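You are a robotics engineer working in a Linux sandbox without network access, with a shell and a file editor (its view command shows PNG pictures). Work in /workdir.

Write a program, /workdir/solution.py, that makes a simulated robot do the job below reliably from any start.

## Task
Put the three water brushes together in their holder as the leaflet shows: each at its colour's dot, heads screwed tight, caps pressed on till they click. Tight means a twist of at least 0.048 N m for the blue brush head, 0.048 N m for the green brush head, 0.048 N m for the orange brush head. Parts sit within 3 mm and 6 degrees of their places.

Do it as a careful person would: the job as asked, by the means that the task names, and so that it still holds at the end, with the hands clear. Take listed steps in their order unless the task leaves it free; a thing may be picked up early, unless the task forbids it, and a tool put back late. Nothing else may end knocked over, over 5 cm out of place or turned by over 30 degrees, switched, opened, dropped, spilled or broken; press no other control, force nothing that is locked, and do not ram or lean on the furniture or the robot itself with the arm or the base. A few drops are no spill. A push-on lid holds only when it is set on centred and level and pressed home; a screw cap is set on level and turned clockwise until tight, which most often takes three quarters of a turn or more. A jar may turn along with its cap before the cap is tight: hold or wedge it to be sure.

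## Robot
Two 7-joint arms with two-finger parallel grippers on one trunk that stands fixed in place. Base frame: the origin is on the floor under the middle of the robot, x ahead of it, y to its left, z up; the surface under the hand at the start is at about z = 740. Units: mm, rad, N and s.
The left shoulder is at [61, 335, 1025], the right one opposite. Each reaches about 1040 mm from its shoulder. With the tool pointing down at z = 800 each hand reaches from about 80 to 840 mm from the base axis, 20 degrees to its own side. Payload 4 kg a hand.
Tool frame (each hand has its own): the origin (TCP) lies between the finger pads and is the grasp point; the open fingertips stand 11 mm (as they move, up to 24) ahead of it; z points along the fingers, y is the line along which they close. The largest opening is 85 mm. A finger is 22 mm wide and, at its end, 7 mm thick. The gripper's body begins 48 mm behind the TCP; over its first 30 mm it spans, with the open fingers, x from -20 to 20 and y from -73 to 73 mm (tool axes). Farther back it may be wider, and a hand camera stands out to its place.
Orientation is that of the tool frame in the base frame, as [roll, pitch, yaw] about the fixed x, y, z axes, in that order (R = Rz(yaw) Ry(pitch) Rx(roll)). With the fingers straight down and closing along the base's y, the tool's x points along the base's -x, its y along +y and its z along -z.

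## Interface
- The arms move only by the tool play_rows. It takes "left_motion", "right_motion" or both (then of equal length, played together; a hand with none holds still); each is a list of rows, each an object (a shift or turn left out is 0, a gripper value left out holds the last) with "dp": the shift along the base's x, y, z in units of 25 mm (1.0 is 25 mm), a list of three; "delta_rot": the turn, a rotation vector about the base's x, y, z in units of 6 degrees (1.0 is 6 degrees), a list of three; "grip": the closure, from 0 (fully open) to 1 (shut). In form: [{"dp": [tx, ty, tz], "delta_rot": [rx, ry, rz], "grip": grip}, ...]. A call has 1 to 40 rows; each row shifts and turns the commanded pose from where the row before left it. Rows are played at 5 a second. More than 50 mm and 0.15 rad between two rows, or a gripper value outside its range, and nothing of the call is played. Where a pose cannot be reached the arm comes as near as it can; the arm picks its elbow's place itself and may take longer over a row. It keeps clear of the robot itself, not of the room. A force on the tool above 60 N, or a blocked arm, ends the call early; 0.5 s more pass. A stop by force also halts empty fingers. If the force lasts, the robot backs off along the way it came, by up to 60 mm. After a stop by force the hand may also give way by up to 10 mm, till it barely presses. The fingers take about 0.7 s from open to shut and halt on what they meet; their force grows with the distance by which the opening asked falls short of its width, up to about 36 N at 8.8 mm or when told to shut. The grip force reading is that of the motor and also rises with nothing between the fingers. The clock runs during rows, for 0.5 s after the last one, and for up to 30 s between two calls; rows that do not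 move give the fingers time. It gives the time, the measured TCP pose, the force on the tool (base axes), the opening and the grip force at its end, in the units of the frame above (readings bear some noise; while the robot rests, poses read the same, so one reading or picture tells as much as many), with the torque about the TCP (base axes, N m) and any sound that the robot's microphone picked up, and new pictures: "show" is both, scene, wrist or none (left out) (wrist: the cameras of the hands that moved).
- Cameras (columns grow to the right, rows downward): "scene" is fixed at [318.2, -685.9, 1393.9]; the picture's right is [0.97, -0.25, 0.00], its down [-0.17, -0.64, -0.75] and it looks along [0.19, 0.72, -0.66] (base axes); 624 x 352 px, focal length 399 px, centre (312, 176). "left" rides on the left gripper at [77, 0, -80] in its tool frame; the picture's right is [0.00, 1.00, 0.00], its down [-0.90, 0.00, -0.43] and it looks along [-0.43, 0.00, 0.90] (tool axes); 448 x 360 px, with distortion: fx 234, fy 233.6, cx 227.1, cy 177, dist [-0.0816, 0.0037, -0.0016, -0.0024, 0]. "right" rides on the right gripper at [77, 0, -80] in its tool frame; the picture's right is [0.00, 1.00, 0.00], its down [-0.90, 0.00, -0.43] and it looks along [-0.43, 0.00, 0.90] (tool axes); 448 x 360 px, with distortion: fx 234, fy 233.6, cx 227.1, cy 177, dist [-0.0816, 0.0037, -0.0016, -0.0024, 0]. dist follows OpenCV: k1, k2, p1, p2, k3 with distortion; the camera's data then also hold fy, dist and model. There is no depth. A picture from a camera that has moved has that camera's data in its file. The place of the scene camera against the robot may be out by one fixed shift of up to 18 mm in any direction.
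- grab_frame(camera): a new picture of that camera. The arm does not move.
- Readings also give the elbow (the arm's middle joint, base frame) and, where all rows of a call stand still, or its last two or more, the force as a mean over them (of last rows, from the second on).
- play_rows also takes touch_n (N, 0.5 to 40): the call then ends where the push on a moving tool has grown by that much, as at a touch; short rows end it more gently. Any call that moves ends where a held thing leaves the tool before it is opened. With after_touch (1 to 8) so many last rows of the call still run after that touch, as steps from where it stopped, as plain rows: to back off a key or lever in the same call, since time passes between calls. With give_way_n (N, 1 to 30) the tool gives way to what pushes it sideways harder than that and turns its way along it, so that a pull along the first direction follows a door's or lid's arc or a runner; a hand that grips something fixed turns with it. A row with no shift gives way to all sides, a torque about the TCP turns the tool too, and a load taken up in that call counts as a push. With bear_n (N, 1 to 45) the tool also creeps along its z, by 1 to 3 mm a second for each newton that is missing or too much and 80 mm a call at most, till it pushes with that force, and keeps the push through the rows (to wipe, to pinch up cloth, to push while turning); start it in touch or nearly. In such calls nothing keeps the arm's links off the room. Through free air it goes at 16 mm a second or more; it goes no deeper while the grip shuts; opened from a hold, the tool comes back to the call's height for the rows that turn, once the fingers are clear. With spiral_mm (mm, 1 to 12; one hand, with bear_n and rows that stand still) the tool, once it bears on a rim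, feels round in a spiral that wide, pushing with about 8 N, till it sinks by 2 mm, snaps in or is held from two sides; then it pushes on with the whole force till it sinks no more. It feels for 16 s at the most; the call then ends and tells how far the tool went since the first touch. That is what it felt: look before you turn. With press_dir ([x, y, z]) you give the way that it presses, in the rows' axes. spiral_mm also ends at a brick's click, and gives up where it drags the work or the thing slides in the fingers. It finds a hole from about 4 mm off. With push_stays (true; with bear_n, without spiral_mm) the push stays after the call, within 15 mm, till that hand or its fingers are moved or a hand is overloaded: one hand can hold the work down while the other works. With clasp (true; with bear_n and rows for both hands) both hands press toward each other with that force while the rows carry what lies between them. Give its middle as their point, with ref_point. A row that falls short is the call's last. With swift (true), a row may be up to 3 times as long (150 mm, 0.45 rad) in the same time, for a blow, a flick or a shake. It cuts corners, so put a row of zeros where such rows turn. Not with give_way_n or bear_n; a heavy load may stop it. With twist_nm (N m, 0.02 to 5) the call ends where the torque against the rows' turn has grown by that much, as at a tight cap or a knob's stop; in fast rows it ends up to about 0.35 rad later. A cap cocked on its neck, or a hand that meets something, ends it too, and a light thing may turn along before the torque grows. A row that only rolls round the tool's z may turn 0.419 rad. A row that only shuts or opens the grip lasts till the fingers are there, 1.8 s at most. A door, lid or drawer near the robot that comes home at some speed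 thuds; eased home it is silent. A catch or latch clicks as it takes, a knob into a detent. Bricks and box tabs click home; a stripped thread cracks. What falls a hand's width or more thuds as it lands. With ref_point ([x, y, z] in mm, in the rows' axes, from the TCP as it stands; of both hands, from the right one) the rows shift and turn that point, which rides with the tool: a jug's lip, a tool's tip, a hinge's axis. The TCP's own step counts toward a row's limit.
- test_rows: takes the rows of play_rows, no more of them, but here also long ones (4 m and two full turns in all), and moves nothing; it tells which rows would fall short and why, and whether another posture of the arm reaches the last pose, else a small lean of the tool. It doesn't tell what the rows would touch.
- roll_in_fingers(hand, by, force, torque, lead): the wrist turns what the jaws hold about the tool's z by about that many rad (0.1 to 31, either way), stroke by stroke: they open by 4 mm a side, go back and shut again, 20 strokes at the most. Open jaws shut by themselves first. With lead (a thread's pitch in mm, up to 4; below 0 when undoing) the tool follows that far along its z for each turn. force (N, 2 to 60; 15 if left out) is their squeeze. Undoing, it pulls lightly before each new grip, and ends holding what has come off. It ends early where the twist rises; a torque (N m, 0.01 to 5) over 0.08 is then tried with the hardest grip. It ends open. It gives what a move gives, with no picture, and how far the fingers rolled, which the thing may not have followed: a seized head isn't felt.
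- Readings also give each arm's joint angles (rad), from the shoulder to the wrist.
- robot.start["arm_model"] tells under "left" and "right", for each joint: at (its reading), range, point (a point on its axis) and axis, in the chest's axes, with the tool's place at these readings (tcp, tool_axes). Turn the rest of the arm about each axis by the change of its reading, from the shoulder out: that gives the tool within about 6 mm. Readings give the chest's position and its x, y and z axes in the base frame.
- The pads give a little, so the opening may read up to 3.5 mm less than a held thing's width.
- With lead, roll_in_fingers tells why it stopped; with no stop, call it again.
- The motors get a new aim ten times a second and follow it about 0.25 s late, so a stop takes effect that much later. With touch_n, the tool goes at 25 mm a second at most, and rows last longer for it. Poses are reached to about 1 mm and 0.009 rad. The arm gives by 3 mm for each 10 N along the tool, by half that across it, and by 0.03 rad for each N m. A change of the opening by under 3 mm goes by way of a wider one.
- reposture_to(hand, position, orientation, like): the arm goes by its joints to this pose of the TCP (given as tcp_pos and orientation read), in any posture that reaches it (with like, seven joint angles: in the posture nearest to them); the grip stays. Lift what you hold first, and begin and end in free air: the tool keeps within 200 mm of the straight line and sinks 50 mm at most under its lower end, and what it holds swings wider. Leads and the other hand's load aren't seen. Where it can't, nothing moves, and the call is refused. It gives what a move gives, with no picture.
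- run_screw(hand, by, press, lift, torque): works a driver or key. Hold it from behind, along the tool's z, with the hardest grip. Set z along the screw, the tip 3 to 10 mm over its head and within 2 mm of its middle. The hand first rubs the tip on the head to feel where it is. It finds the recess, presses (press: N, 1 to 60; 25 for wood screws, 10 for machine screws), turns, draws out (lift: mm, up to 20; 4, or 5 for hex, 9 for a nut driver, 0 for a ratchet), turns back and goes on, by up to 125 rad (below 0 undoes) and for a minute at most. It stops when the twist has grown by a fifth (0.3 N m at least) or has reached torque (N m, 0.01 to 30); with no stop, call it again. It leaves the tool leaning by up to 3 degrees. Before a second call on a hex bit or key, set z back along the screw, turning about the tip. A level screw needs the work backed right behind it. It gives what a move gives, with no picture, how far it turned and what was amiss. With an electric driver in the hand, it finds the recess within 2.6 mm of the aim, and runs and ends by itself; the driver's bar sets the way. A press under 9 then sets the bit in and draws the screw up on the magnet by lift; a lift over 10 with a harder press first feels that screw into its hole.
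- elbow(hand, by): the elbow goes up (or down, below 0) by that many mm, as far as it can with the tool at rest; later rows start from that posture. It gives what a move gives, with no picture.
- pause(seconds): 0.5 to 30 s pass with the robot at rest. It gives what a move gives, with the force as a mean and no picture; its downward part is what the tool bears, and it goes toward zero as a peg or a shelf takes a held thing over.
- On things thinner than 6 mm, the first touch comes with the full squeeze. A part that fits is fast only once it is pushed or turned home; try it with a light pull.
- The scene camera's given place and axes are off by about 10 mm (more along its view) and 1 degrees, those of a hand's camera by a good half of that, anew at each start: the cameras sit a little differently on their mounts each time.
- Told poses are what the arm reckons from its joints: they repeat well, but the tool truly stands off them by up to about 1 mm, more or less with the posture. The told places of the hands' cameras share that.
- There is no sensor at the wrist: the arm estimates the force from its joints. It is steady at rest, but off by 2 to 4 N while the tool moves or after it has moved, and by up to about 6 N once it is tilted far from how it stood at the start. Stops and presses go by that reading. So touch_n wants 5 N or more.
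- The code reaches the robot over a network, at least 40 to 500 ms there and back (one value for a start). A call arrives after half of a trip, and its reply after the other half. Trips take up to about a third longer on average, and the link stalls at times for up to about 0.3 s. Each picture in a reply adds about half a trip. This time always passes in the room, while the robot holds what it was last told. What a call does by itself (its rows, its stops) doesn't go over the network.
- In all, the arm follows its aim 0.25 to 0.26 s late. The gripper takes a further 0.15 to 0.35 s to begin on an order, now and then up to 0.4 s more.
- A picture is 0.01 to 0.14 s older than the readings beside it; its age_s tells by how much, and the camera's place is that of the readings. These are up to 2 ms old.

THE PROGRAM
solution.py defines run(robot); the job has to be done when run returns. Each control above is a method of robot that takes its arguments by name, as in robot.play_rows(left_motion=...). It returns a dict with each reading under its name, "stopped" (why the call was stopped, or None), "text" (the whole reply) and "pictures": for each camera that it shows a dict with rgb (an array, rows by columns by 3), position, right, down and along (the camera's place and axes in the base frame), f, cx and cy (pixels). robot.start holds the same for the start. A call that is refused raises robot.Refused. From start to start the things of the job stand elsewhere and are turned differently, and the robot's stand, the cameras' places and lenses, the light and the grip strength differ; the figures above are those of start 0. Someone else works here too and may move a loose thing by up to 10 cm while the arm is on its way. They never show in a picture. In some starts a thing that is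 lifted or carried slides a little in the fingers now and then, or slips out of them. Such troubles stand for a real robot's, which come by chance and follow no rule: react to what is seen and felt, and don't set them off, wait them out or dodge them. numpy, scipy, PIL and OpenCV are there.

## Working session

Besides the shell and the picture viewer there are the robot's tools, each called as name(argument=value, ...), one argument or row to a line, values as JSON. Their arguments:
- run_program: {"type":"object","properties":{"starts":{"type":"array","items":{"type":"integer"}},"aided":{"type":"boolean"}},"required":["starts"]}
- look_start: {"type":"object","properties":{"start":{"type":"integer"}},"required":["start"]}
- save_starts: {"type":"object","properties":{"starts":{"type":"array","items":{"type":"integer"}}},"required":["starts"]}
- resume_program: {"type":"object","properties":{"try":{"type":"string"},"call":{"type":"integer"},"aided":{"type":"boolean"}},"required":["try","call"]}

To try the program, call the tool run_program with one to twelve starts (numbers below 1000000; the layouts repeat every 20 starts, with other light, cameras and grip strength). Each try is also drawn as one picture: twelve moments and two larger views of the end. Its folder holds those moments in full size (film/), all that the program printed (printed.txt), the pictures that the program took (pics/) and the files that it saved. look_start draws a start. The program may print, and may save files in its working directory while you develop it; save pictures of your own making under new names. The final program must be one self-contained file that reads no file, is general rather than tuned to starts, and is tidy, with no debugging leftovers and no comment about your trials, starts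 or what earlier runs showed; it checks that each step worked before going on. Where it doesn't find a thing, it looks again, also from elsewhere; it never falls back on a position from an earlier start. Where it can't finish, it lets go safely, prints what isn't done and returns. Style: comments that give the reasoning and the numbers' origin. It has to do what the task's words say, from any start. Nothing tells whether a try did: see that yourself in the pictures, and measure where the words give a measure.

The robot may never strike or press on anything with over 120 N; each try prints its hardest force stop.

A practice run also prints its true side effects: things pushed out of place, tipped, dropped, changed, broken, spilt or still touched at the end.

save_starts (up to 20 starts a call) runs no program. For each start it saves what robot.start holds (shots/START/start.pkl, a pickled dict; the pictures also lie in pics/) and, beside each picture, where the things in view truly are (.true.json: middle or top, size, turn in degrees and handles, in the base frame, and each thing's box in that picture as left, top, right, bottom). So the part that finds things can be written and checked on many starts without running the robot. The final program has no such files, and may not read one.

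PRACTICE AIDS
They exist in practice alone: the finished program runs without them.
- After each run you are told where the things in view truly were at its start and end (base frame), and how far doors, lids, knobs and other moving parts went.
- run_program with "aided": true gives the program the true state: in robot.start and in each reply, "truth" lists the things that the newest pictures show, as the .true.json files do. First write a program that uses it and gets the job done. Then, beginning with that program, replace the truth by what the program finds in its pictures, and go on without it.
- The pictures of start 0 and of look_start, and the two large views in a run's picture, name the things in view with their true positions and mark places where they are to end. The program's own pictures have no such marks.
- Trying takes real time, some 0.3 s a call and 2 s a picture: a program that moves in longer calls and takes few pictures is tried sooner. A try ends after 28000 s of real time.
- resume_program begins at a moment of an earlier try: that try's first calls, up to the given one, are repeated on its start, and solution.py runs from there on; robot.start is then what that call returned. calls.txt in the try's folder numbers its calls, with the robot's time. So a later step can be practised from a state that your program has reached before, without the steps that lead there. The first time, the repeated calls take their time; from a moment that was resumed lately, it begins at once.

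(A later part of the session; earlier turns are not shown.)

```bash
cd /workdir && sed -n 1,400p src/50_job.py
```

```text
# ---------------------------------------------------------------------------- the job

# Wrist roll, tilt and distance of the views that show how a camera sits: rolling tells its
# sideways place on the hand, tilting its place along the fingers. The last three are spares.
CALIBRATION = ((140, -30, 160), (140, 10, 200), (60, 0, 160), (-30, 0, 190), (-120, -20, 170),
               (-70, 0, 200), (20, 10, 200), (100, -15, 180))
# Spots (in the holder's frame) to look at when searching; a view spans about 400 x 250 mm.
SEARCH_SPOTS = [(x, y) for x in (-110.0, 50.0) for y in (-540.0, -350.0, -190.0, 0.0, 190.0, 350.0, 500.0)]
PARKING = {"left": 440.0, "right": -540.0}     # from the holder: past the board, but short of the wall
FIRST_LOOK = {"barrel": (-30.0, 250.0), "head": (-30.0, -270.0), "cap": (-30.0, -270.0)}
# By how much the height at which a part is first felt may differ from that at which it rests loose.
# A miss is felt higher by 26 mm for a barrel, by 3 mm for a head and by 10 mm or more for a cap.
LEEWAY = {"barrel": 7.0, "head": 1.7, "cap": 4.5}
SLIDE = {"barrel": 4.5, "head": 2.5, "cap": 2.5}     # the fingers sag by 3 mm when they lie level
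# Aims along and across the camera's view; one picture tells the place along it less well.
AIMS = ((0.0, 0.0), (1.6, 0.0), (-1.6, 0.0), (0.0, 1.5), (0.0, -1.5), (3.2, 0.0), (-3.2, 0.0))
TIGHT_NM = 0.1            # twice the 0.048 N m that is asked for
THREAD_PITCH = 2.0
HOLE_PLAY = 13.0          # degrees that a barrel turns in its hole before it wedges
TRIES = 10                # for each step of the job


class Job:
    def __init__(self, robot):
        self.robot, self.scene = robot, Scene()
        self.arms = [Arm(robot, name, self.scene) for name in HANDS]
        self.busy = None         # the arm at work; the other one is parked
        self.views = []          # pictures taken since anything was last seen to move
        self.given_up = set()    # parts that a whole search did not turn up, or that will not fasten

    # ------------------------------------------------------------------------ getting ready

    def find_holder(self):
        """A first pose of the holder, from the start's pictures or else from high over the table."""
        def pictures():
            yield from (self.robot.start["pictures"][name] for name in (*HANDS, "scene"))
            for arm, (x, y) in itertools.product(self.arms, ((400.0, 180.0), (560.0, 180.0), (480.0, 380.0))):
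                arm.follow([arm.near(np.array([x, arm.side * y, 1080.0, arm.side * 20.0, 0.0]))])
                yield from (self.robot.grab_frame(camera=name)["pictures"][name] for name in (arm.name, "scene"))

        for picture in pictures():
            found = spot_holder(View(picture, Lens(), None, None), TABLE_Z + BOARD_THICK + HOLDER_HIGH)
            if found:
                self.scene.slot = found[1]
                return self.scene.move_holder(found[0])
        raise Trouble("the holder was not found")

    def park(self, arm):
        """High and to its own side, where the other arm has the whole board free."""
        if arm is self.busy and arm.is_wound():
            arm.unwind()
        y = np.clip(self.scene.holder.p[1] + PARKING[arm.name], -500.0, 500.0)
        point = np.array([380.0, y, self.scene.holder.p[2] + 260.0])
        rolls = np.clip(arm.roll, -110.0, 110.0), 0.0
        if not any(arm.travel(np.r_[point, arm.yaw_for(point, roll), 0.0]) for roll in rolls):
            arm.unwind()
            raise Trouble(f"the {arm.name} arm found no way out")

    def use(self, arm):
        """Each arm reckons its place up to 1 mm off, so each goes by its own view of the holder."""
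        if arm is not self.busy:
            self.park(next(other for other in self.arms if other is not arm))
            self.busy = arm
            if arm.holder is not None:
                self.scene.move_holder(arm.holder)
        if arm.is_wound():
            arm.unwind()

    def peer(self, arm, point, yaw, tilt, far):
        """A view of the point from that far, a little above the picture's middle; or None."""
        stance = placing([15.0, 0.0, far + CAMERA[2]], point, yaw, tilt)
        if arm.posture(stance)[0] < 1:
            gap, height = self.scene.hand_gaps([tool_at(stance)], FULL_OPENING)
            if gap > HAND_GAP and height > 30 and arm.travel(stance, FULL_OPENING):
                return arm.look()
        return None

    def learn_camera(self, arm):
        self.use(arm)
        holder, sense = self.scene.holder, np.sign(arm.roll) or 1.0
        views, evidence = [], []
        for roll, tilt, far in CALIBRATION:
            view = self.peer(arm, holder.p, arm.yaw_for(holder.p, sense * roll), tilt, far)
            found = view and spot_holder(view, holder.p[2])
            if found and not views:
                learn_cast(view, found[0])
                found = spot_holder(view, holder.p[2])
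            if found:
                views.append(view)
                evidence.append(found[2])
            if len(views) >= 5:
                fitted, worst = calibrate(views, evidence, holder)
                if worst < 1.5:
                    self.scene.move_holder(fitted)
                    arm.holder = self.scene.holder
                    return
        raise Trouble(f"the {arm.name} camera's views of the holder do not agree")

    # ------------------------------------------------------------------------ finding parts

    def missing(self):
        return [part for part in self.scene.parts if part.pose is None and part not in self.given_up]

    def recognise(self, parts):
        for part in parts:
            if part.pose is None and self.views:
                part.pose = self.scene.search(part, self.views[-4:])

    def look(self, arm):
        """A view; loose parts near by that it shows to be gone are forgotten, and sought in it."""
        view = arm.look()
        gone = [part for part in self.scene.parts
                if part.pose is not None and not part.done and not (arm.load and arm.load.part is part)
                and np.linalg.norm(part.pose.p - view.camera.p) < 300
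                and Sight(self.scene, view, part).has(part.pose) is False]
        for part in gone:
            part.lose()
        if gone:
            self.views = [view]
            self.recognise(gone)
        return view

    def find(self, parts):
        """Look over the table, outward from where the parts should be, until all are found.

        Two views from different sides come first, since one may mistake standing for lying.
        """
        holder, first = self.scene.holder, parts[0]
        near = np.array(FIRST_LOOK[first.kind] if first.last_seen is None else holder.local(first.last_seen)[:2])
        near = np.clip(near, (-200.0, -560.0), (100.0, 500.0))
        spots = sorted(SEARCH_SPOTS, key=lambda s: np.linalg.norm(s - near) + 150.0 * (s[1] * near[1] < 0))
        for count, (x, y) in enumerate([near] + spots + spots):
            point = holder.at([x, y, -HOLDER_HIGH])
            arm = self.busy if abs(y) < 120 else self.arms[0 if y > 0 else 1]
            if arm.holder is None:
                continue
            self.use(arm)
            # The wrist swings to and fro between the views, so that each comes from a new side.
            rolls = (np.sign(arm.roll) or 1.0) * np.array([60, 130, 0] if abs(arm.roll) > 95 else [130, 60, 0])
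            for roll in rolls * (1 if count <= len(spots) else -1):
                view = self.peer(arm, point, arm.yaw_for(point, roll), -12.0, 250.0)
                if view:
                    self.views.append(view)
                    break
            if count > 0:
                self.recognise(parts)
            if all(part.pose is not None for part in parts):
                return
        self.given_up.update(part for part in parts if part.pose is None)

    def check_mouth(self, cap):
        """Look along a lying cap from both ends to see which one is open."""
        middle, yaw = cap.pose.along(MIDDLE["cap"]), heading(cap.pose.axis)
        self.use(min(self.arms, key=lambda arm: np.linalg.norm(arm.shoulder - middle) + 150 * (arm is not self.busy)))
        views = []
        for end in (0.0, 180.0):
            for aside, tilt in itertools.product((0.0, 25.0, -25.0), (-25.0, -12.0)):
                view = self.peer(self.busy, middle, yaw + end + aside, tilt, 170.0)
                if view:
                    views.append(view)
                    self.confirm(cap, view)
                    break
        if mouth_sign([Sight(self.scene, view, cap) for view in views], cap.pose) < 0:
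            cap.pose = end_for_end("cap", cap.pose)

    def confirm(self, part, view):
        """Refine a loose part's pose in a close view, or find that it is not there."""
        if part.pose is not None:
            sights = [Sight(self.scene, view, part)]
            pose = self.scene.refit(sights, part.pose)
            if match(sights, pose) > max(SURE - 0.1, self.scene.rival_match(sights, pose) - 0.05):
                rolled, part.pose = on_edge(pose) != on_edge(part.pose), pose
                if rolled:
                    raise Trouble(f"the {part.name} lies on another side than it seemed to")
                if (part.kind == "barrel" and not is_standing(pose) and neck_sign(sights, pose) < -0.5
                        or part.kind == "cap" and is_standing(pose) and mouth_sign(sights, pose) < 0):
                    part.pose = end_for_end(part.kind, pose)
                    raise Trouble(f"the {part.name} is the other way round")
                return
        part.lose()
        self.views = [view]
        raise Trouble(f"the {part.name} is not where it was")

    # ------------------------------------------------------------------------ handling parts

    def approach(self, plan, part):
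        """Bring the fingers down to the part, with a look from above and one from close by."""
        arm = plan.arm
        if not arm.travel(lifted(plan.grip, HOVER), plan.opening, beyond=HOVER):
            raise Trouble(f"no way to the {part.name} was found")

        def grip_after_a_look():
            self.confirm(part, self.look(arm))
            grip = arm.near(moved_along(plan.grip, plan.pose, part.pose))
            if (np.linalg.norm(part.pose.p - plan.pose.p) > 9
                    or self.scene.hand_gaps([tool_at(grip)], plan.opening, part)[0] < 0):
                raise Trouble(f"the way to the {part.name} has changed")
            return grip

        grip = grip_after_a_look()
        arm.centre(lifted(grip, HOVER))
        arm.feel(lifted(grip, 4.0), pace=5.0)
        grip = grip_after_a_look()
        arm.feel(grip)
        if arm.stance[2] > grip[2] + 2.5:
            raise Trouble(f"the fingers met something beside the {part.name}")
        arm.centre(np.r_[grip[:2], arm.stance[2], grip[3:]])

    def shove(self, plan, part):
        """Push the part along; where it comes to rest is then looked for."""
        arm, push = plan.arm, plan.goal - plan.grip
        arm.feel(arm.stance + push)
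        part.pose, self.views = part.pose.shifted(push[:3]), []
        part.lose()
        arm.rise(HOVER)

    def take(self, plan, part):
        """Shut the fingers on the part; the opening tells whether they have it."""
        arm = plan.arm
        arm.set_opening(0.0)
        load = Load(part, arm.tool)
        # The pads give, so that a part may read up to 3.5 mm narrower than it is.
        if not -3.5 < arm.opening - load.width < 1.5:
            arm.set_opening(plan.opening)
            raise Trouble(f"the fingers did not close on the {part.name}")
        arm.load, load.width = load, arm.opening
        part.pose, self.views = arm.tool * load.held, []

    def check_load(self, arm):
        """A view that shows the load still sitting as it was taken."""
        view, part = self.look(arm), arm.load.part
        offset = Sight(self.scene, view, part, held=True).foot_offset(part.pose)
        if abs(offset or 0.0) > SLIDE[part.kind] or abs(arm.opening - arm.load.width) > 1:
            raise Trouble(f"the {part.name} has slid in the fingers")
        return view

    def let_go(self, arm):
        arm.load, self.views = None, []
        arm.set_opening(min(FULL_OPENING, openings(arm.opening)[0]))

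    def put_down(self, arm, purposes):
        """Set the load on a free spot by touch, from high enough for one that has slid."""
        part = arm.load.part
        for purpose in purposes:
            for _, goal in goals(arm, arm.load, purpose, self.arms, arm.stance[3]):
                if arm.travel(lifted(goal, HOVER), beyond=HOVER + 5.0):
                    arm.feel(lifted(goal, -5.0))
                    part.pose = self.scene.rested(part.kind, tool_at(goal) * arm.load.held)
                    self.let_go(arm)
                    arm.rise(HOVER)
                    return
        arm.unwind()             # the posture is what bars the way, if the board has room at all
        raise Trouble(f"no place was found to put the {part.name} down")

    def seat_in_view(self, part, view):
        """The part's seat, with its place taken afresh from the holder or the part below."""
        scene = self.scene
        if part.kind == "barrel":
            holder, _, shares = fit_holder(view, scene.holder, scene.slot, scene.filled())
            if (shares > 0.5).sum() < 2:
                raise Trouble("the holder is not where it was")
            return holder * Pose([0.0, scene.slot[part.colour], SEAT["barrel"]])
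        below = scene.below(part)
        sights, seat = [Sight(scene, view, below)], scene.seat(below.kind, below.colour)
        pose = max((fit_part(sights, seat, STANDING_SPREAD, (reach, 3, 2)) for reach in (3, 5, 7)),
                   key=lambda pose: match(sights, pose))
        if match(sights, pose) < 0.4 or np.linalg.norm(pose.p - seat.p) > 5:
            if sights[0].has(seat) is False:
                below.lose()
                raise Trouble(f"the {below.name} is not where it was put")
            pose = seat
        return pose.raised(SEAT[part.kind] - SEAT[below.kind])

    def has_caught(self, arm, seat):
        """Whether a head that seemed to miss is on the thread after all, having slid in the fingers.

        It is lifted by less than the hole is deep. If it has caught, the barrel comes along and
        shows its colour where its white neck stood; both are then set back.
        """
        touch = arm.stance
        arm.rise(HOLE_DEEP - 6.0)
        view, neck = arm.look(), seat.at(8.0 * UP + 2.0 * RING)
        caught = view.sample(view.maps[arm.load.part.colour], view.project(neck)).mean() > 0.6
        if caught:
            arm.feel(lifted(touch, -3.0))
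        return caught

    def set_on(self, arm):
        """Carry the load over its seat and lower it till it is felt to be in."""
        load, part, kind = arm.load, arm.load.part, arm.load.part.kind
        over, near = ENTRY[kind] + LOAD_GAP + 2.0, ENTRY[kind] + 5.0
        goal = next((goal for _, goal in goals(arm, load, "mount", self.arms, arm.stance[3])
                     if arm.travel(lifted(goal, over), beyond=over)), None)
        if goal is None:
            raise Trouble(f"no way to the seat of the {part.name} was found")
        self.scene.clicked = False
        for aim in AIMS:
            seat = self.seat_in_view(part, self.check_load(arm))
            goal = placing(load.held.p, seat.p + about_z(goal[3]) @ [*aim, 0.0], *goal[3:])
            arm.feel(lifted(goal, near), pace=5.0)
            arm.centre(np.r_[goal[:2], arm.stance[2], goal[3:]])
            arm.feel(lifted(goal, LOOSE[kind] - LEEWAY[kind] - 2.0))
            if (abs(part.pose.p[2] - seat.p[2] - LOOSE[kind]) < LEEWAY[kind]
                    or kind == "cap" and self.scene.clicked or kind == "head" and self.has_caught(arm, seat)):
                part.pose = seat.raised(LOOSE[kind])
                return
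            arm.rise(goal[2] + over - arm.stance[2])
        raise Trouble(f"the {part.name} does not go onto its seat")

    def screw(self, arm):
        """Screw the head down and tight; gives whether it is.

        The barrel turns along until it wedges in its hole, so both are turned back afterwards.
        """
        part, arm.load = arm.load.part, None
        gap = part.pose.p[2] - self.scene.seat("head", part.colour).p[2]
        for _ in range(4):
            reply = arm.read(self.robot.roll_in_fingers(hand=arm.name, by=22.0, force=15.0, torque=TIGHT_NM,
                                                        lead=THREAD_PITCH))
            gap -= reply["fingers rolled"] / (2 * np.pi) * THREAD_PITCH
            arm.set_opening(WIDTH["head"] - 5.0)
            if "rose to the torque" in reply["text"] and gap < LEEWAY["head"]:
                arm.follow([arm.stance + [0.0, 0.0, 0.0, HOLE_PLAY, 0.0]])
                return True
        return False

    def press(self, arm):
        """Press the cap until it is heard to click, which takes about 10 N; gives whether it did."""
        for force in (18.0, 25.0, 32.0):
            if not self.scene.clicked:
                arm.play([{}] * 8, bear_n=force)
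        return self.scene.clicked

    def mount(self, arm):
        """Put the load on its seat and fasten it. Once on, it is not pulled off: the brush would follow."""
        part = arm.load.part
        if not self.scene.on_seat(part):
            self.set_on(arm)
        fast = part.kind == "barrel" or (self.screw(arm) if part.kind == "head" else self.press(arm))
        self.let_go(arm)
        part.pose, part.done = self.scene.seat(part.kind, part.colour), fast
        if not fast:
            self.given_up.add(part)
        arm.rise(ENTRY[part.kind] + 15.0)
        if Sight(self.scene, arm.look(), part).has(part.pose) is False:
            part.lose()
            raise Trouble(f"the {part.name} did not stay on its seat")

    # ------------------------------------------------------------------------ the whole job

    def recover(self):
        """After trouble, put down what is held and free the fingers."""
        arm = self.busy
        if arm and arm.load and not self.scene.on_seat(arm.load.part):
            self.put_down(arm, ("stand", "lay"))
        elif arm and 3 < arm.opening < OPENINGS[1] - 2:
            self.let_go(arm)

    def advance(self, part):
        """One step that brings the part nearer to its seat."""
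        if self.missing():
            self.find(self.missing())
        if part.pose is None:
            raise Trouble(f"the {part.name} was not found")
        if part.kind == "barrel" and self.scene.on_seat(part):
            part.done = True
            return
        if part.kind == "cap" and not is_standing(part.pose):
            self.check_mouth(part)
        for plan in plans(part, self.arms, self.busy):
            self.use(plan.arm)
            if plan_works(plan, part):
                self.approach(plan, part)
                if plan.purpose == "shove":
                    return self.shove(plan, part)
                self.take(plan, part)
                if plan.purpose == "mount":
                    self.mount(plan.arm)
                else:
                    self.put_down(plan.arm, [plan.purpose])
                return
        # The part may have been misread, or the arm may be wound up; both are begun afresh.
        part.lose()
        self.views = []
        self.busy.unwind()
        raise Trouble(f"no grip on the {part.name} was found")

    def persist(self, step, thing, finished):
        """Repeat a step until it is finished; what led to trouble is avoided the next time."""
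        for arm in self.arms:
            arm.setbacks = []
        troubles, self.scene.clicked = 0, False
        for _ in range(TRIES):
            if finished():
                return
            try:
                self.recover()
                if troubles == 2 and self.scene.filled():      # brushes may have been knocked
```

```bash
cd /workdir && sed -n '401,$p' src/50_job.py
```

```text
                    self.inspect()
                step(thing)
            except (Trouble, self.robot.Refused) as trouble:
                print(f"Trying again: {trouble}.")
                troubles += 1
                if self.busy and self.busy.aim is not None:
                    self.busy.setbacks.append(self.busy.aim)

    def is_due(self, part):
        return not part.done and part not in self.given_up and (part.kind == "barrel" or self.scene.below(part).done)

    def inspect(self):
        """Look at the brushes from the side; a part that does not show on its seat is to be done again.

        Every clearance is reckoned from the holder, so the job ends if three views all miss that.
        """
        scene = self.scene
        middle, yaw = scene.holder.p + 70.0 * UP, heading(scene.holder.R[:, 0])
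        views = (self.peer(self.busy, middle, yaw + 180.0 + aside, tilt, 220.0)
                 for aside, tilt in itertools.product((0.0, 25.0, -25.0, 180.0), (-25.0, -10.0)))
        for count, view in enumerate(filter(None, views), 1):
            dots = [view.sample(view.maps[colour], view.project(scene.holder.at([DOT_X, y, 0.0] + 2.5 * RING))).mean()
                    for colour, y in scene.slot.items()]
            if np.median(dots) > 0.5:          # a dot, or the brush that hides it, has its colour there
                for part in scene.parts:
                    if part.done and Sight(scene, view, part).has(part.pose) is False:
                        part.lose()
                return
            if count == 3:
                raise Halt("the holder has left its place")

    def assemble(self):
        self.find_holder()
        for arm, kinds in zip(self.arms, (KINDS[:1], KINDS[1:])):
            self.persist(self.learn_camera, arm, lambda: arm.holder)
            if not arm.holder:
                raise Trouble(f"the {arm.name} camera's place is not known")
            parts = [part for part in self.scene.parts if part.kind in kinds]
            self.persist(self.find, parts, lambda: not set(parts) & set(self.missing()))
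        for _ in range(2):          # a second round makes up for what the first one left
            for part in self.scene.parts:
                self.persist(self.advance, part, lambda: not self.is_due(part))
            self.recover()
            self.inspect()
            if all(part.done for part in self.scene.parts):
                return
            self.given_up.clear()

    def withdraw(self):
        """Leave nothing in the fingers, and the hand well over the work."""
        arm = self.busy
        if arm:
            try:
                self.recover()
            finally:
                if arm.load:
                    arm.feel(np.r_[arm.stance[:2], TABLE_Z, arm.stance[3:]])
                    self.let_go(arm)
                arm.rise(max(0.0, self.scene.holder.p[2] + 190.0 - arm.stance[2]))


def run(robot):
    job = Job(robot)
    for step in (job.assemble, job.withdraw):
        try:
            step()
        except (Halt, Trouble, robot.Refused) as trouble:
            print(f"Stopped: {trouble}.")
    undone = [part.name for part in job.scene.parts if not part.done]
    print(f"Not done: {', '.join(undone)}." if undone else "All three brushes are put together.")
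```

run_program(
  starts=[136,137,138,139,140,141,142,143],
)

```text
start 136: the program ran to its end; ended at 858 s after 360 calls; force stops 0; side effects: none; picture: runs/027_start136/film.png
truly, at the start (base frame, mm): blue brush barrel middle [514.0, 310.0, 764.0], turned -90.0 degrees; green brush barrel middle [514.0, 380.0, 764.0], turned -90.0 degrees; orange brush barrel middle [514.0, 240.0, 764.0], turned -90.0 degrees; blue brush head middle [455.0, -281.0, 784.0], turned -23.0 degrees; blue brush cap middle [545.0, -113.0, 779.0], turned -31.0 degrees; green brush head middle [478.0, -74.0, 784.0], turned -175.0 degrees; green brush cap middle [595.0, -210.0, 779.0], turned 77.0 degrees; orange brush head middle [485.0, -121.0, 784.0], turned 69.0 degrees; orange brush cap middle [606.0, -72.0, 779.0], turned -64.0 degrees; brush holder middle [535.0, 70.0, 775.0], turned -90.0 degrees; drawing board middle [510.0, 70.0, 757.0], turned -90.0 degrees
truly, at the end (base frame, mm): blue brush barrel middle [535.0, 130.0, 815.0], turned -90.0 degrees; green brush barrel middle [535.0, 70.0, 815.0], turned -90.0 degrees; orange brush barrel middle [535.0, 10.0, 815.0], turned -91.0 degrees; blue brush head middle [535.0, 130.0, 882.0], turned 63.0 degrees; blue brush cap middle [535.0, 130.0, 895.0], turned -33.0 degrees; green brush head middle [535.0, 70.0, 882.0], turned -172.0 degrees; green brush cap middle [535.0, 70.0, 895.0], turned 75.0 degrees; orange brush head middle [535.0, 10.0, 882.0], turned 68.0 degrees; orange brush cap middle [535.0, 10.0, 895.0], turned -68.0 degrees; brush holder middle [535.0, 70.0, 775.0], turned -90.0 degrees; drawing board middle [510.0, 70.0, 757.0], turned -90.0 degrees; water brush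 leaflet middle [802.0, 65.0, 873.0], turned -89.0 degrees
All three brushes are put together.

start 137: the program ran to its end; ended at 873 s after 443 calls; force stops 0; side effects: none; picture: runs/027_start137/film.png
truly, at the start (base frame, mm): blue brush barrel middle [515.0, 360.0, 764.0], turned -90.0 degrees; green brush barrel middle [515.0, 430.0, 764.0], turned -90.0 degrees; orange brush barrel middle [515.0, 290.0, 764.0], turned -90.0 degrees; blue brush head middle [467.0, -221.0, 784.0], turned -132.0 degrees; blue brush cap middle [603.0, -98.0, 779.0], turned 54.0 degrees; green brush head middle [368.0, -79.0, 784.0], turned -87.0 degrees; green brush cap middle [540.0, -191.0, 779.0], turned 45.0 degrees; orange brush head middle [498.0, -153.0, 784.0], turned 38.0 degrees; orange brush cap middle [521.0, 9.0, 779.0], turned -17.0 degrees; brush holder middle [535.0, 120.0, 775.0], turned -90.0 degrees; drawing board middle [510.0, 120.0, 757.0], turned -90.0 degrees; yellow painting shirt middle [790.0, 481.0, 778.0], its own corners (two of the hem, then the upper outer ends) [[812.0, 511.0, 745.0], [802.0, 453.0, 745.0], [822.0, 386.0, 745.0], [746.0, 531.0, 745.0]], the middle of its top edge [785.0, 446.0, 804.0], 17% lying open; washing basket middle [795.0, 470.0, 770.0], turned -90.0 degrees
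truly, at the end (base frame, mm): blue brush barrel middle [536.0, 179.0, 815.0], turned -90.0 degrees; green brush barrel middle [536.0, 120.0, 815.0], turned -90.0 degrees; orange brush barrel middle [535.0, 59.0, 815.0], turned -91.0 degrees; blue brush head middle [536.0, 179.0, 882.0], turned -134.0 degrees; blue brush cap middle [536.0, 179.0, 895.0], turned 51.0 degrees; green brush head middle [536.0, 120.0, 882.0], turned -80.0 degrees; green brush cap middle [536.0, 120.0, 895.0], turned 36.0 degrees; orange brush head middle [535.0, 59.0, 882.0], turned 40.0 degrees; orange brush cap middle [535.0, 59.0, 895.0], turned -8.0 degrees; brush holder middle [535.0, 119.0, 775.0], turned -90.0 degrees; drawing board middle [510.0, 120.0, 757.0], turned -90.0 degrees; water brush leaflet middle [819.0, 117.0, 873.0], turned -92.0 degrees
Trying again: the left arm did not get where it was sent.
All three brushes are put together.

start 138: the program ran to its end; ended at 749 s after 375 calls; force stops 0; side effects: none; picture: runs/027_start138/film.png
truly, at the start (base frame, mm): blue brush barrel middle [414.0, 210.0, 764.0], turned -90.0 degrees; green brush barrel middle [414.0, 280.0, 764.0], turned -90.0 degrees; orange brush barrel middle [414.0, 140.0, 764.0], turned -90.0 degrees; blue brush head middle [332.0, -393.0, 784.0], turned -104.0 degrees; blue brush cap middle [494.0, -281.0, 779.0], turned -54.0 degrees; green brush head middle [332.0, -136.0, 784.0], turned 111.0 degrees; green brush cap middle [389.0, -301.0, 779.0], turned -99.0 degrees; orange brush head middle [345.0, -219.0, 784.0], turned -36.0 degrees; orange brush cap middle [437.0, -162.0, 779.0], turned 144.0 degrees; brush holder middle [435.0, -30.0, 775.0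], turned -90.0 degrees; drawing board middle [410.0, -30.0, 757.0], turned -90.0 degrees; water brush leaflet middle [703.0, -30.0, 873.0], turned -93.0 degrees; blue painting shirt middle [701.0, -391.0, 778.0], its own corners (two of the hem, then the upper outer ends) [[678.0, -421.0, 745.0], [688.0, -362.0, 745.0], [669.0, -296.0, 745.0], [744.0, -441.0, 745.0]], the middle of its top edge [705.0, -356.0, 804.0], 18% lying open; washing basket middle [695.0, -380.0, 770.0], turned -90.0 degrees
truly, at the end (base frame, mm): blue brush barrel middle [436.0, 30.0, 815.0], turned -91.0 degrees; green brush barrel middle [435.0, -30.0, 815.0], turned -90.0 degrees; orange brush barrel middle [435.0, -90.0, 815.0], turned -90.0 degrees; blue brush head middle [436.0, 30.0, 882.0], turned -17.0 degrees; blue brush cap middle [436.0, 30.0, 895.0], turned -52.0 degrees; green brush head middle [435.0, -30.0, 882.0], turned 112.0 degrees; green brush cap middle [435.0, -30.0, 895.0], turned -88.0 degrees; orange brush head middle [435.0, -90.0, 882.0], turned -7.0 degrees; orange brush cap middle [435.0, -90.0, 895.0], turned 149.0 degrees; brush holder middle [435.0, -30.0, 775.0], turned -90.0 degrees; drawing board middle [410.0, -30.0, 757.0], turned -90.0 degrees; water brush leaflet middle [703.0, -30.0, 873.0], turned -93.0 degrees; yellow painting shirt middle [689.0, 331.0, 778.0], its own corners (two of the hem, then the upper outer ends) [[712.0, 361.0, 745.0], [702.0, 303.0, 745.0], [721.0, 237.0, 745.0], [646.0, 382.0, 745.0]], the middle of its top edge [685.0, 296.0, 804.0], 17% lying open; washing basket middle [695.0, 320.0, 770.0], turned -90.0 degrees
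All three brushes are put together.

start 139: the program ran to its end; ended at 877 s after 392 calls; force stops 0; side effects: none; picture: runs/027_start139/film.png
truly, at the start (base frame, mm): blue brush barrel middle [515.0, 160.0, 764.0], turned -90.0 degrees; green brush barrel middle [515.0, 230.0, 764.0], turned -90.0 degrees; orange brush barrel middle [515.0, 90.0, 764.0], turned -90.0 degrees; blue brush head middle [385.0, -352.0, 784.0], turned 77.0 degrees; blue brush cap middle [603.0, -257.0, 779.0], turned 133.0 degrees; green brush head middle [405.0, -188.0, 784.0], turned 60.0 degrees; green brush cap middle [552.0, -439.0, 779.0], turned -69.0 degrees; orange brush head middle [409.0, -280.0, 784.0], turned 135.0 degrees; orange brush cap middle [525.0, -237.0, 779.0], turned 47.0 degrees; brush holder middle [535.0, -80.0, 775.0], turned -90.0 degrees; drawing board middle [510.0, -80.0, 757.0], turned -90.0 degrees; blue painting shirt middle [800.0, -441.0, 778.0], its own corners (two of the hem, then the upper outer ends) [[778.0, -471.0, 745.0], [788.0, -413.0, 745.0], [768.0, -346.0, 745.0], [844.0, -491.0, 745.0]], the middle of its top edge [805.0, -406.0, 804.0], 18% lying open; washing basket middle [795.0, -430.0, 770.0], turned -90.0 degrees
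truly, at the end (base frame, mm): blue brush barrel middle [535.0, -19.0, 815.0], turned -90.0 degrees; green brush barrel middle [534.0, -79.0, 815.0], turned -90.0 degrees; orange brush barrel middle [535.0, -139.0, 815.0], turned -90.0 degrees; blue brush head middle [535.0, -19.0, 882.0], turned 78.0 degrees; blue brush cap middle [535.0, -19.0, 895.0], turned 128.0 degrees; green brush head middle [534.0, -79.0, 882.0], turned 131.0 degrees; green brush cap middle [534.0, -79.0, 895.0], turned -73.0 degrees; orange brush head middle [535.0, -139.0, 882.0], turned 127.0 degrees; orange brush cap middle [535.0, -139.0, 895.0], turned 38.0 degrees; brush holder middle [535.0, -79.0, 775.0], turned -90.0 degrees; drawing board middle [510.0, -80.0, 757.0], turned -90.0 degrees; water brush leaflet middle [805.0, -80.0, 873.0], turned -90.0 degrees
All three brushes are put together.

start 140: the program ran to its end; ended at 812 s after 445 calls; force stops 0; side effects: none; picture: runs/027_start140/film.png
truly, at the start (base frame, mm): blue brush barrel middle [515.0, 210.0, 764.0], turned -90.0 degrees; green brush barrel middle [515.0, 280.0, 764.0], turned -90.0 degrees; orange brush barrel middle [515.0, 140.0, 764.0], turned -90.0 degrees; blue brush head middle [425.0, -373.0, 784.0], turned 124.0 degrees; blue brush cap middle [480.0, -232.0, 779.0], turned -74.0 degrees; green brush head middle [465.0, -200.0, 784.0], turned -90.0 degrees; green brush cap middle [536.0, -347.0, 779.0], turned 142.0 degrees; orange brush head middle [441.0, -305.0, 784.0], turned 77.0 degrees; orange brush cap middle [642.0, -192.0, 779.0], turned 71.0 degrees; brush holder middle [535.0, -30.0, 775.0], turned -90.0 degrees; drawing board middle [510.0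, -30.0, 757.0], turned -90.0 degrees; blue painting shirt middle [800.0, -391.0, 778.0], its own corners (two of the hem, then the upper outer ends) [[778.0, -421.0, 745.0], [788.0, -363.0, 745.0], [768.0, -296.0, 745.0], [844.0, -441.0, 745.0]], the middle of its top edge [805.0, -356.0, 804.0], 18% lying open; water brush leaflet middle [813.0, -35.0, 873.0], turned -90.0 degrees; washing basket middle [795.0, -380.0, 770.0], turned -90.0 degrees
truly, at the end (base frame, mm): blue brush barrel middle [536.0, 30.0, 815.0], turned -90.0 degrees; green brush barrel middle [535.0, -30.0, 815.0], turned -91.0 degrees; orange brush barrel middle [535.0, -90.0, 815.0], turned -90.0 degrees; blue brush head middle [536.0, 30.0, 882.0], turned 171.0 degrees; blue brush cap middle [536.0, 30.0, 895.0], turned -78.0 degrees; green brush head middle [535.0, -30.0, 882.0], turned -119.0 degrees; green brush cap middle [535.0, -30.0, 895.0], turned 135.0 degrees; orange brush head middle [535.0, -90.0, 882.0], turned 149.0 degrees; orange brush cap middle [535.0, -90.0, 895.0], turned 50.0 degrees; brush holder middle [535.0, -30.0, 775.0], turned -90.0 degrees; drawing board middle [510.0, -30.0, 757.0], turned -90.0 degrees; water brush leaflet middle [813.0, -35.0, 873.0], turned -90.0 degrees
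Trying again: the orange cap slipped out of the fingers.
All three brushes are put together.

start 141: the program ran to its end; ended at 774 s after 413 calls; force stops 0; side effects: none; picture: runs/027_start141/film.png
truly, at the start (base frame, mm): blue brush barrel middle [464.0, 160.0, 764.0], turned -90.0 degrees; green brush barrel middle [464.0, 230.0, 764.0], turned -90.0 degrees; orange brush barrel middle [464.0, 90.0, 764.0], turned -90.0 degrees; blue brush head middle [370.0, -367.0, 784.0], turned -143.0 degrees; blue brush cap middle [463.0, -329.0, 779.0], turned 23.0 degrees; green brush head middle [343.0, -194.0, 784.0], turned -151.0 degrees; green brush cap middle [400.0, -398.0, 779.0], turned 79.0 degrees; orange brush head middle [351.0, -298.0, 784.0], turned 131.0 degrees; orange brush cap middle [510.0, -280.0, 779.0], turned 14.0 degrees; blue painting shirt middle [751.0, -441.0, 778.0], its own corners (two of the hem, then the upper outer ends) [[728.0, -471.0, 745.0], [738.0, -412.0, 745.0], [719.0, -346.0, 745.0], [794.0, -491.0, 745.0]], the middle of its top edge [755.0, -406.0, 804.0], 18% lying open; brush holder middle [485.0, -80.0, 775.0], turned -90.0 degrees; washing basket middle [745.0, -430.0, 770.0], turned -90.0 degrees; drawing board middle [460.0, -80.0, 757.0], turned -90.0 degrees; water brush leaflet middle [755.0, -80.0, 873.0], turned -90.0 degrees
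truly, at the end (base frame, mm): blue brush barrel middle [486.0, -19.0, 815.0], turned -91.0 degrees; green brush barrel middle [486.0, -79.0, 815.0], turned -90.0 degrees; orange brush barrel middle [486.0, -139.0, 815.0], turned -91.0 degrees; blue brush head middle [486.0, -19.0, 882.0], turned -153.0 degrees; blue brush cap middle [486.0, -19.0, 895.0], turned 22.0 degrees; green brush head middle [486.0, -79.0, 882.0], turned -147.0 degrees; green brush cap middle [486.0, -79.0, 895.0], turned 74.0 degrees; orange brush head middle [486.0, -139.0, 882.0], turned -167.0 degrees; orange brush cap middle [486.0, -139.0, 895.0], turned 10.0 degrees; brush holder middle [485.0, -79.0, 775.0], turned -90.0 degrees; drawing board middle [460.0, -80.0, 757.0], turned -90.0 degrees; water brush leaflet middle [755.0, -80.0, 873.0], turned -90.0 degrees
All three brushes are put together.

start 142: the program ran to its end; ended at 920 s after 410 calls; force stops 0; side effects: none; picture: runs/027_start142/film.png
truly, at the start (base frame, mm): blue brush barrel middle [514.0, 210.0, 764.0], turned -90.0 degrees; green brush barrel middle [514.0, 280.0, 764.0], turned -90.0 degrees; orange brush barrel middle [514.0, 140.0, 764.0], turned -90.0 degrees; blue brush head middle [514.0, -287.0, 784.0], turned 135.0 degrees; blue brush cap middle [646.0, -262.0, 779.0], turned -65.0 degrees; green brush head middle [465.0, -147.0, 784.0], turned 124.0 degrees; green brush cap middle [571.0, -401.0, 779.0], turned 60.0 degrees; orange brush head middle [428.0, -267.0, 784.0], turned 157.0 degrees; orange brush cap middle [603.0, -224.0, 779.0], turned -152.0 degrees; brush holder middle [535.0, -30.0, 775.0], turned -90.0 degrees; drawing board middle [510.0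, -30.0, 757.0], turned -90.0 degrees
truly, at the end (base frame, mm): blue brush barrel middle [536.0, 30.0, 815.0], turned -91.0 degrees; green brush barrel middle [536.0, -30.0, 815.0], turned -90.0 degrees; orange brush barrel middle [535.0, -90.0, 815.0], turned -90.0 degrees; blue brush head middle [536.0, 30.0, 882.0], turned 136.0 degrees; blue brush cap middle [536.0, 30.0, 895.0], turned -58.0 degrees; green brush head middle [536.0, -30.0, 882.0], turned 124.0 degrees; green brush cap middle [536.0, -30.0, 895.0], turned 64.0 degrees; orange brush head middle [535.0, -90.0, 882.0], turned 167.0 degrees; orange brush cap middle [535.0, -90.0, 895.0], turned -152.0 degrees; brush holder middle [535.0, -30.0, 775.0], turned -90.0 degrees; drawing board middle [510.0, -30.0, 757.0], turned -90.0 degrees; water brush leaflet middle [802.0, -31.0, 873.0], turned -92.0 degrees
All three brushes are put together.

start 143: the program ran to its end; ended at 819 s after 407 calls; force stops 0; side effects: none; picture: runs/027_start143/film.png
truly, at the start (base frame, mm): blue brush barrel middle [464.0, 260.0, 764.0], turned -90.0 degrees; green brush barrel middle [464.0, 330.0, 764.0], turned -90.0 degrees; orange brush barrel middle [464.0, 190.0, 764.0], turned -90.0 degrees; blue brush head middle [384.0, -352.0, 784.0], turned 115.0 degrees; blue brush cap middle [553.0, -206.0, 779.0], turned -77.0 degrees; green brush head middle [366.0, -161.0, 784.0], turned -17.0 degrees; green brush cap middle [537.0, -335.0, 779.0], turned -121.0 degrees; orange brush head middle [443.0, -272.0, 784.0], turned 95.0 degrees; orange brush cap middle [566.0, -125.0, 779.0], turned -136.0 degrees; brush holder middle [485.0, 20.0, 775.0], turned -90.0 degrees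; drawing board middle [460.0, 20.0, 757.0], turned -90.0 degrees; water brush leaflet middle [771.0, 24.0, 873.0], turned -90.0 degrees; yellow painting shirt middle [739.0, 381.0, 778.0], its own corners (two of the hem, then the upper outer ends) [[762.0, 411.0, 745.0], [752.0, 353.0, 745.0], [771.0, 287.0, 745.0], [696.0, 432.0, 745.0]], the middle of its top edge [735.0, 346.0, 804.0], 17% lying open; washing basket middle [745.0, 370.0, 770.0], turned -90.0 degrees
truly, at the end (base frame, mm): blue brush barrel middle [485.0, 80.0, 815.0], turned -89.0 degrees; green brush barrel middle [485.0, 20.0, 815.0], turned -90.0 degrees; orange brush barrel middle [486.0, -40.0, 815.0], turned -90.0 degrees; blue brush head middle [485.0, 80.0, 882.0], turned 126.0 degrees; blue brush cap middle [485.0, 80.0, 895.0], turned -80.0 degrees; green brush head middle [485.0, 20.0, 882.0], turned -24.0 degrees; green brush cap middle [485.0, 20.0, 895.0], turned -113.0 degrees; orange brush head middle [486.0, -40.0, 882.0], turned 102.0 degrees; orange brush cap middle [486.0, -40.0, 895.0], turned -133.0 degrees; brush holder middle [485.0, 20.0, 775.0], turned -90.0 degrees; drawing board middle [460.0, 20.0, 757.0], turned -90.0 degrees; water brush leaflet middle [771.0, 24.0, 873.0], turned -90.0 degrees
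All three brushes are put together.
```

```bash
cd /workdir && grep -n -B14 -A6 "did not get where" src/30_arm.py | sed -n 1,70p; ls runs/027_start137/film | head -20; ls runs/027_start137/pics | grep png | sed -n '1,60p' | tr '\n' ' '; python - <<'E'
import glob, os
from PIL import Image, ImageDraw
dirs = sorted(glob.glob('runs/026_start*')+glob.glob('runs/027_start*'))
W,H=300,240
sheet=Image.new('RGB',(W*5,H*4))
for i,d in enumerate(dirs):
    p=sorted(glob.glob(d+'/pics/*.png'), key=lambda f:int(os.path.basename(f).split('_')[0]))[-1]
    im=Image.open(p).convert('RGB').resize((W,H))
    ImageDraw.Draw(im).text((4,4),d[-3:],fill=(255,0,0))
    sheet.paste(im,((i%5)*W,(i//5)*H))
sheet.save('/tmp/ends_026_027.png')
E
```

```text
150-        """Go through the corners, with a row of rest at each so that none is cut.
151-
152-        Rows count from the commanded pose, which a touch or a press leaves up to 15 mm off the
153-        true one, so a first miss of that size is made up for.
154-        """
155-        for way in (corners, corners[-1:]):
156-            stops = [self.stance] + [corner for corner in way for _ in range(2)]
157-            self.play_off_the_wall(rows_along(self.tool, steps(stops, pace, ROW_TURN), 8.4))
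158-            self.stance[3] += 360.0 * round((way[-1][3] - self.stance[3]) / 360.0)
159-            miss = np.abs(way[-1] - self.stance)
160-            if miss.max() < 3:
161-                return
162-            if miss.max() > 20:
163-                break
164:        raise Trouble(f"the {self.name} arm did not get where it was sent")
165-
166-    def rise(self, by):
167-        self.follow([lifted(self.stance, by)], pace=20.0)
168-
169-    def centre(self, stance):
170-        """Settle on a stance near by. The arm sticks and slips, so each step goes 70 % of the way."""
00_0s.png
01_25s.png
02_59s.png
03_81s.png
04_103s.png
05_133s.png
06_192s.png
07_241s.png
08_346s.png
09_514s.png
10_779s.png
11_873s.png
000_left.png 000_right.png 000_scene.png 009_left.png 014_left.png 020_left.png 026_left.png 030_left.png 035_left.png 039_left.png 048_right.png 053_right.png 058_right.png 063_right.png 066_right.png 070_right.png 073_right.png 086_left.png 090_left.png 111_left.png 124_left.png 137_left.png 140_left.png 151_left.png 160_left.png 173_left.png 177_left.png 193_left.png 206_left.png 217_left.png 220_left.png 232_left.png 249_left.png 254_left.png 258_left.png 265_left.png 278_left.png 284_left.png 291_left.png 304_left.png 320_left.png 326_left.png 333_left.png 349_left.png 356_left.png 367_left.png 376_left.png 417_right.png 422_right.png 432_right.png 444_right.png 456_left.png 463_left.png 476_left.png 485_left.png 490_left.png 
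```

View /tmp/ends_026_027.png

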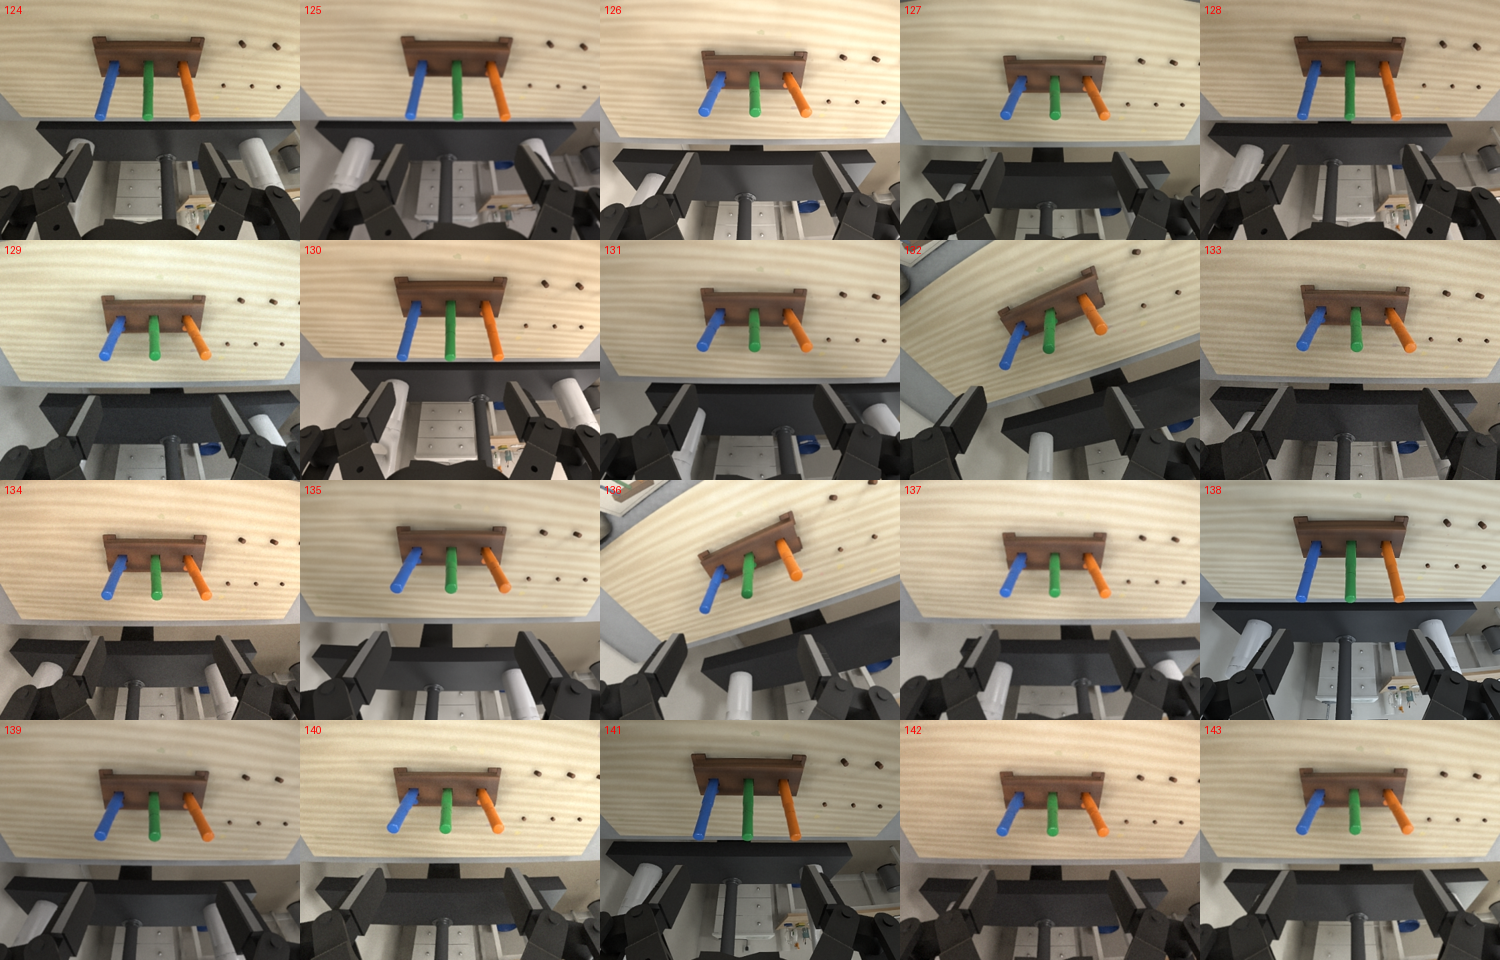

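View /workdir/runs/027_start137/film.png

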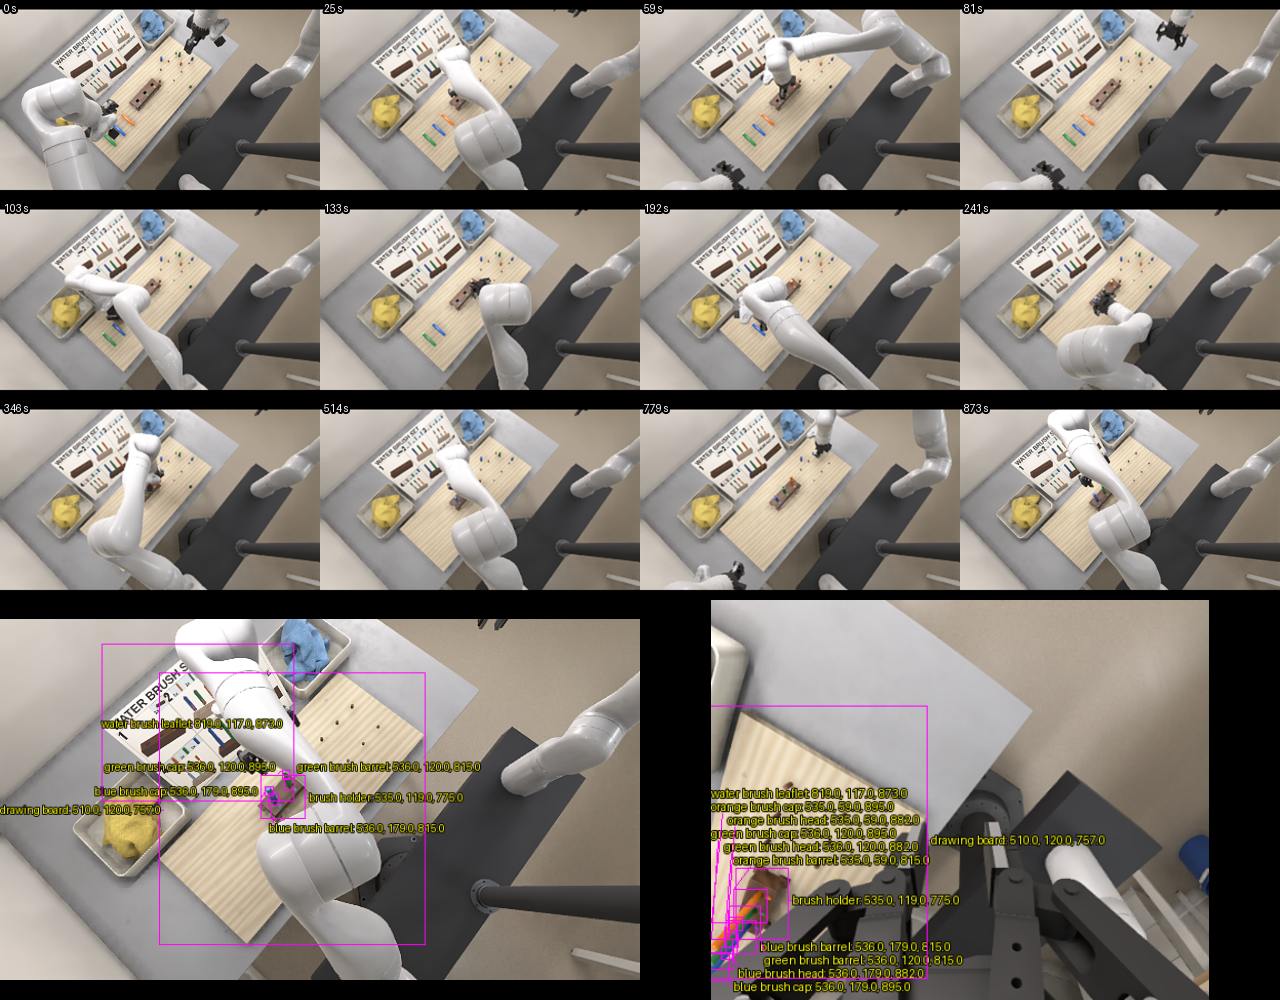

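```bash
cd /workdir && awk '$1>=300 && $1<=385' runs/027_start137/calls.txt | awk '{printf "%s:%s:%s  ", $1,$2,$4} END{print ""}'; grep -c reposture runs/027_start137/calls.txt; grep -E "reposture|elbow" runs/027_start137/calls.txt | tr '\n' ';'; echo; cmp solution.py runs/027_start143/solution.py && cmp solution.py /tmp/final_026.py && echo "final file unchanged"; grep -n -E "open\(|np\.load|imread|pickle|imwrite|\.save\(" solution.py
```

```text
300:706.2:play_rows  301:706.7:test_rows  302:706.9:test_rows  303:709.2:play_rows  304:711.1:play_rows  305:711.4:grab_frame  306:712.7:play_rows  307:713.8:play_rows  308:714.9:play_rows  309:716.0:play_rows  310:717.1:play_rows  311:720.7:play_rows  312:720.9:grab_frame  313:722.4:play_rows  314:723.5:play_rows  315:724.6:play_rows  316:725.7:play_rows  317:726.9:play_rows  318:728.0:play_rows  319:729.3:play_rows  320:729.5:test_rows  321:731.8:play_rows  322:732.8:play_rows  323:733.0:grab_frame  324:735.1:play_rows  325:739.1:play_rows  326:740.7:play_rows  327:743.0:play_rows  328:745.3:play_rows  329:746.9:play_rows  330:748.0:play_rows  331:748.2:grab_frame  332:749.0:test_rows  333:749.3:test_rows  334:749.6:test_rows  335:750.0:test_rows  336:750.4:test_rows  337:750.7:test_rows  338:750.9:test_rows  339:751.2:test_rows  340:751.6:test_rows  341:751.9:test_rows  342:752.2:test_rows  343:752.5:test_rows  344:752.9:test_rows  345:753.3:test_rows  346:753.6:test_rows  347:753.8:test_rows  348:754.3:test_rows  349:754.6:test_rows  350:754.9:test_rows  351:755.2:test_rows  352:755.6:test_rows  353:756.0:test_rows  354:756.2:test_rows  355:756.5:test_rows  356:756.9:test_rows  357:757.2:test_rows  358:757.5:test_rows  359:757.8:test_rows  360:758.2:test_rows  361:758.6:test_rows  362:758.9:test_rows  363:759.1:test_rows  364:759.5:test_rows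  365:761.8:play_rows  366:763.8:play_rows  367:764.9:play_rows  368:765.2:test_rows  369:765.4:test_rows  370:767.1:play_rows  371:770.0:play_rows  372:770.3:grab_frame  373:771.6:play_rows  374:772.7:play_rows  375:773.8:play_rows  376:777.4:play_rows  377:777.6:grab_frame  378:779.1:play_rows  379:780.2:play_rows  380:781.3:play_rows  381:782.4:play_rows  382:783.8:play_rows  383:784.1:test_rows  384:787.8:play_rows  385:789.1:play_rows  
2
137 187.6 s reposture_to;178 251.1 s reposture_to;
final file unchanged
```

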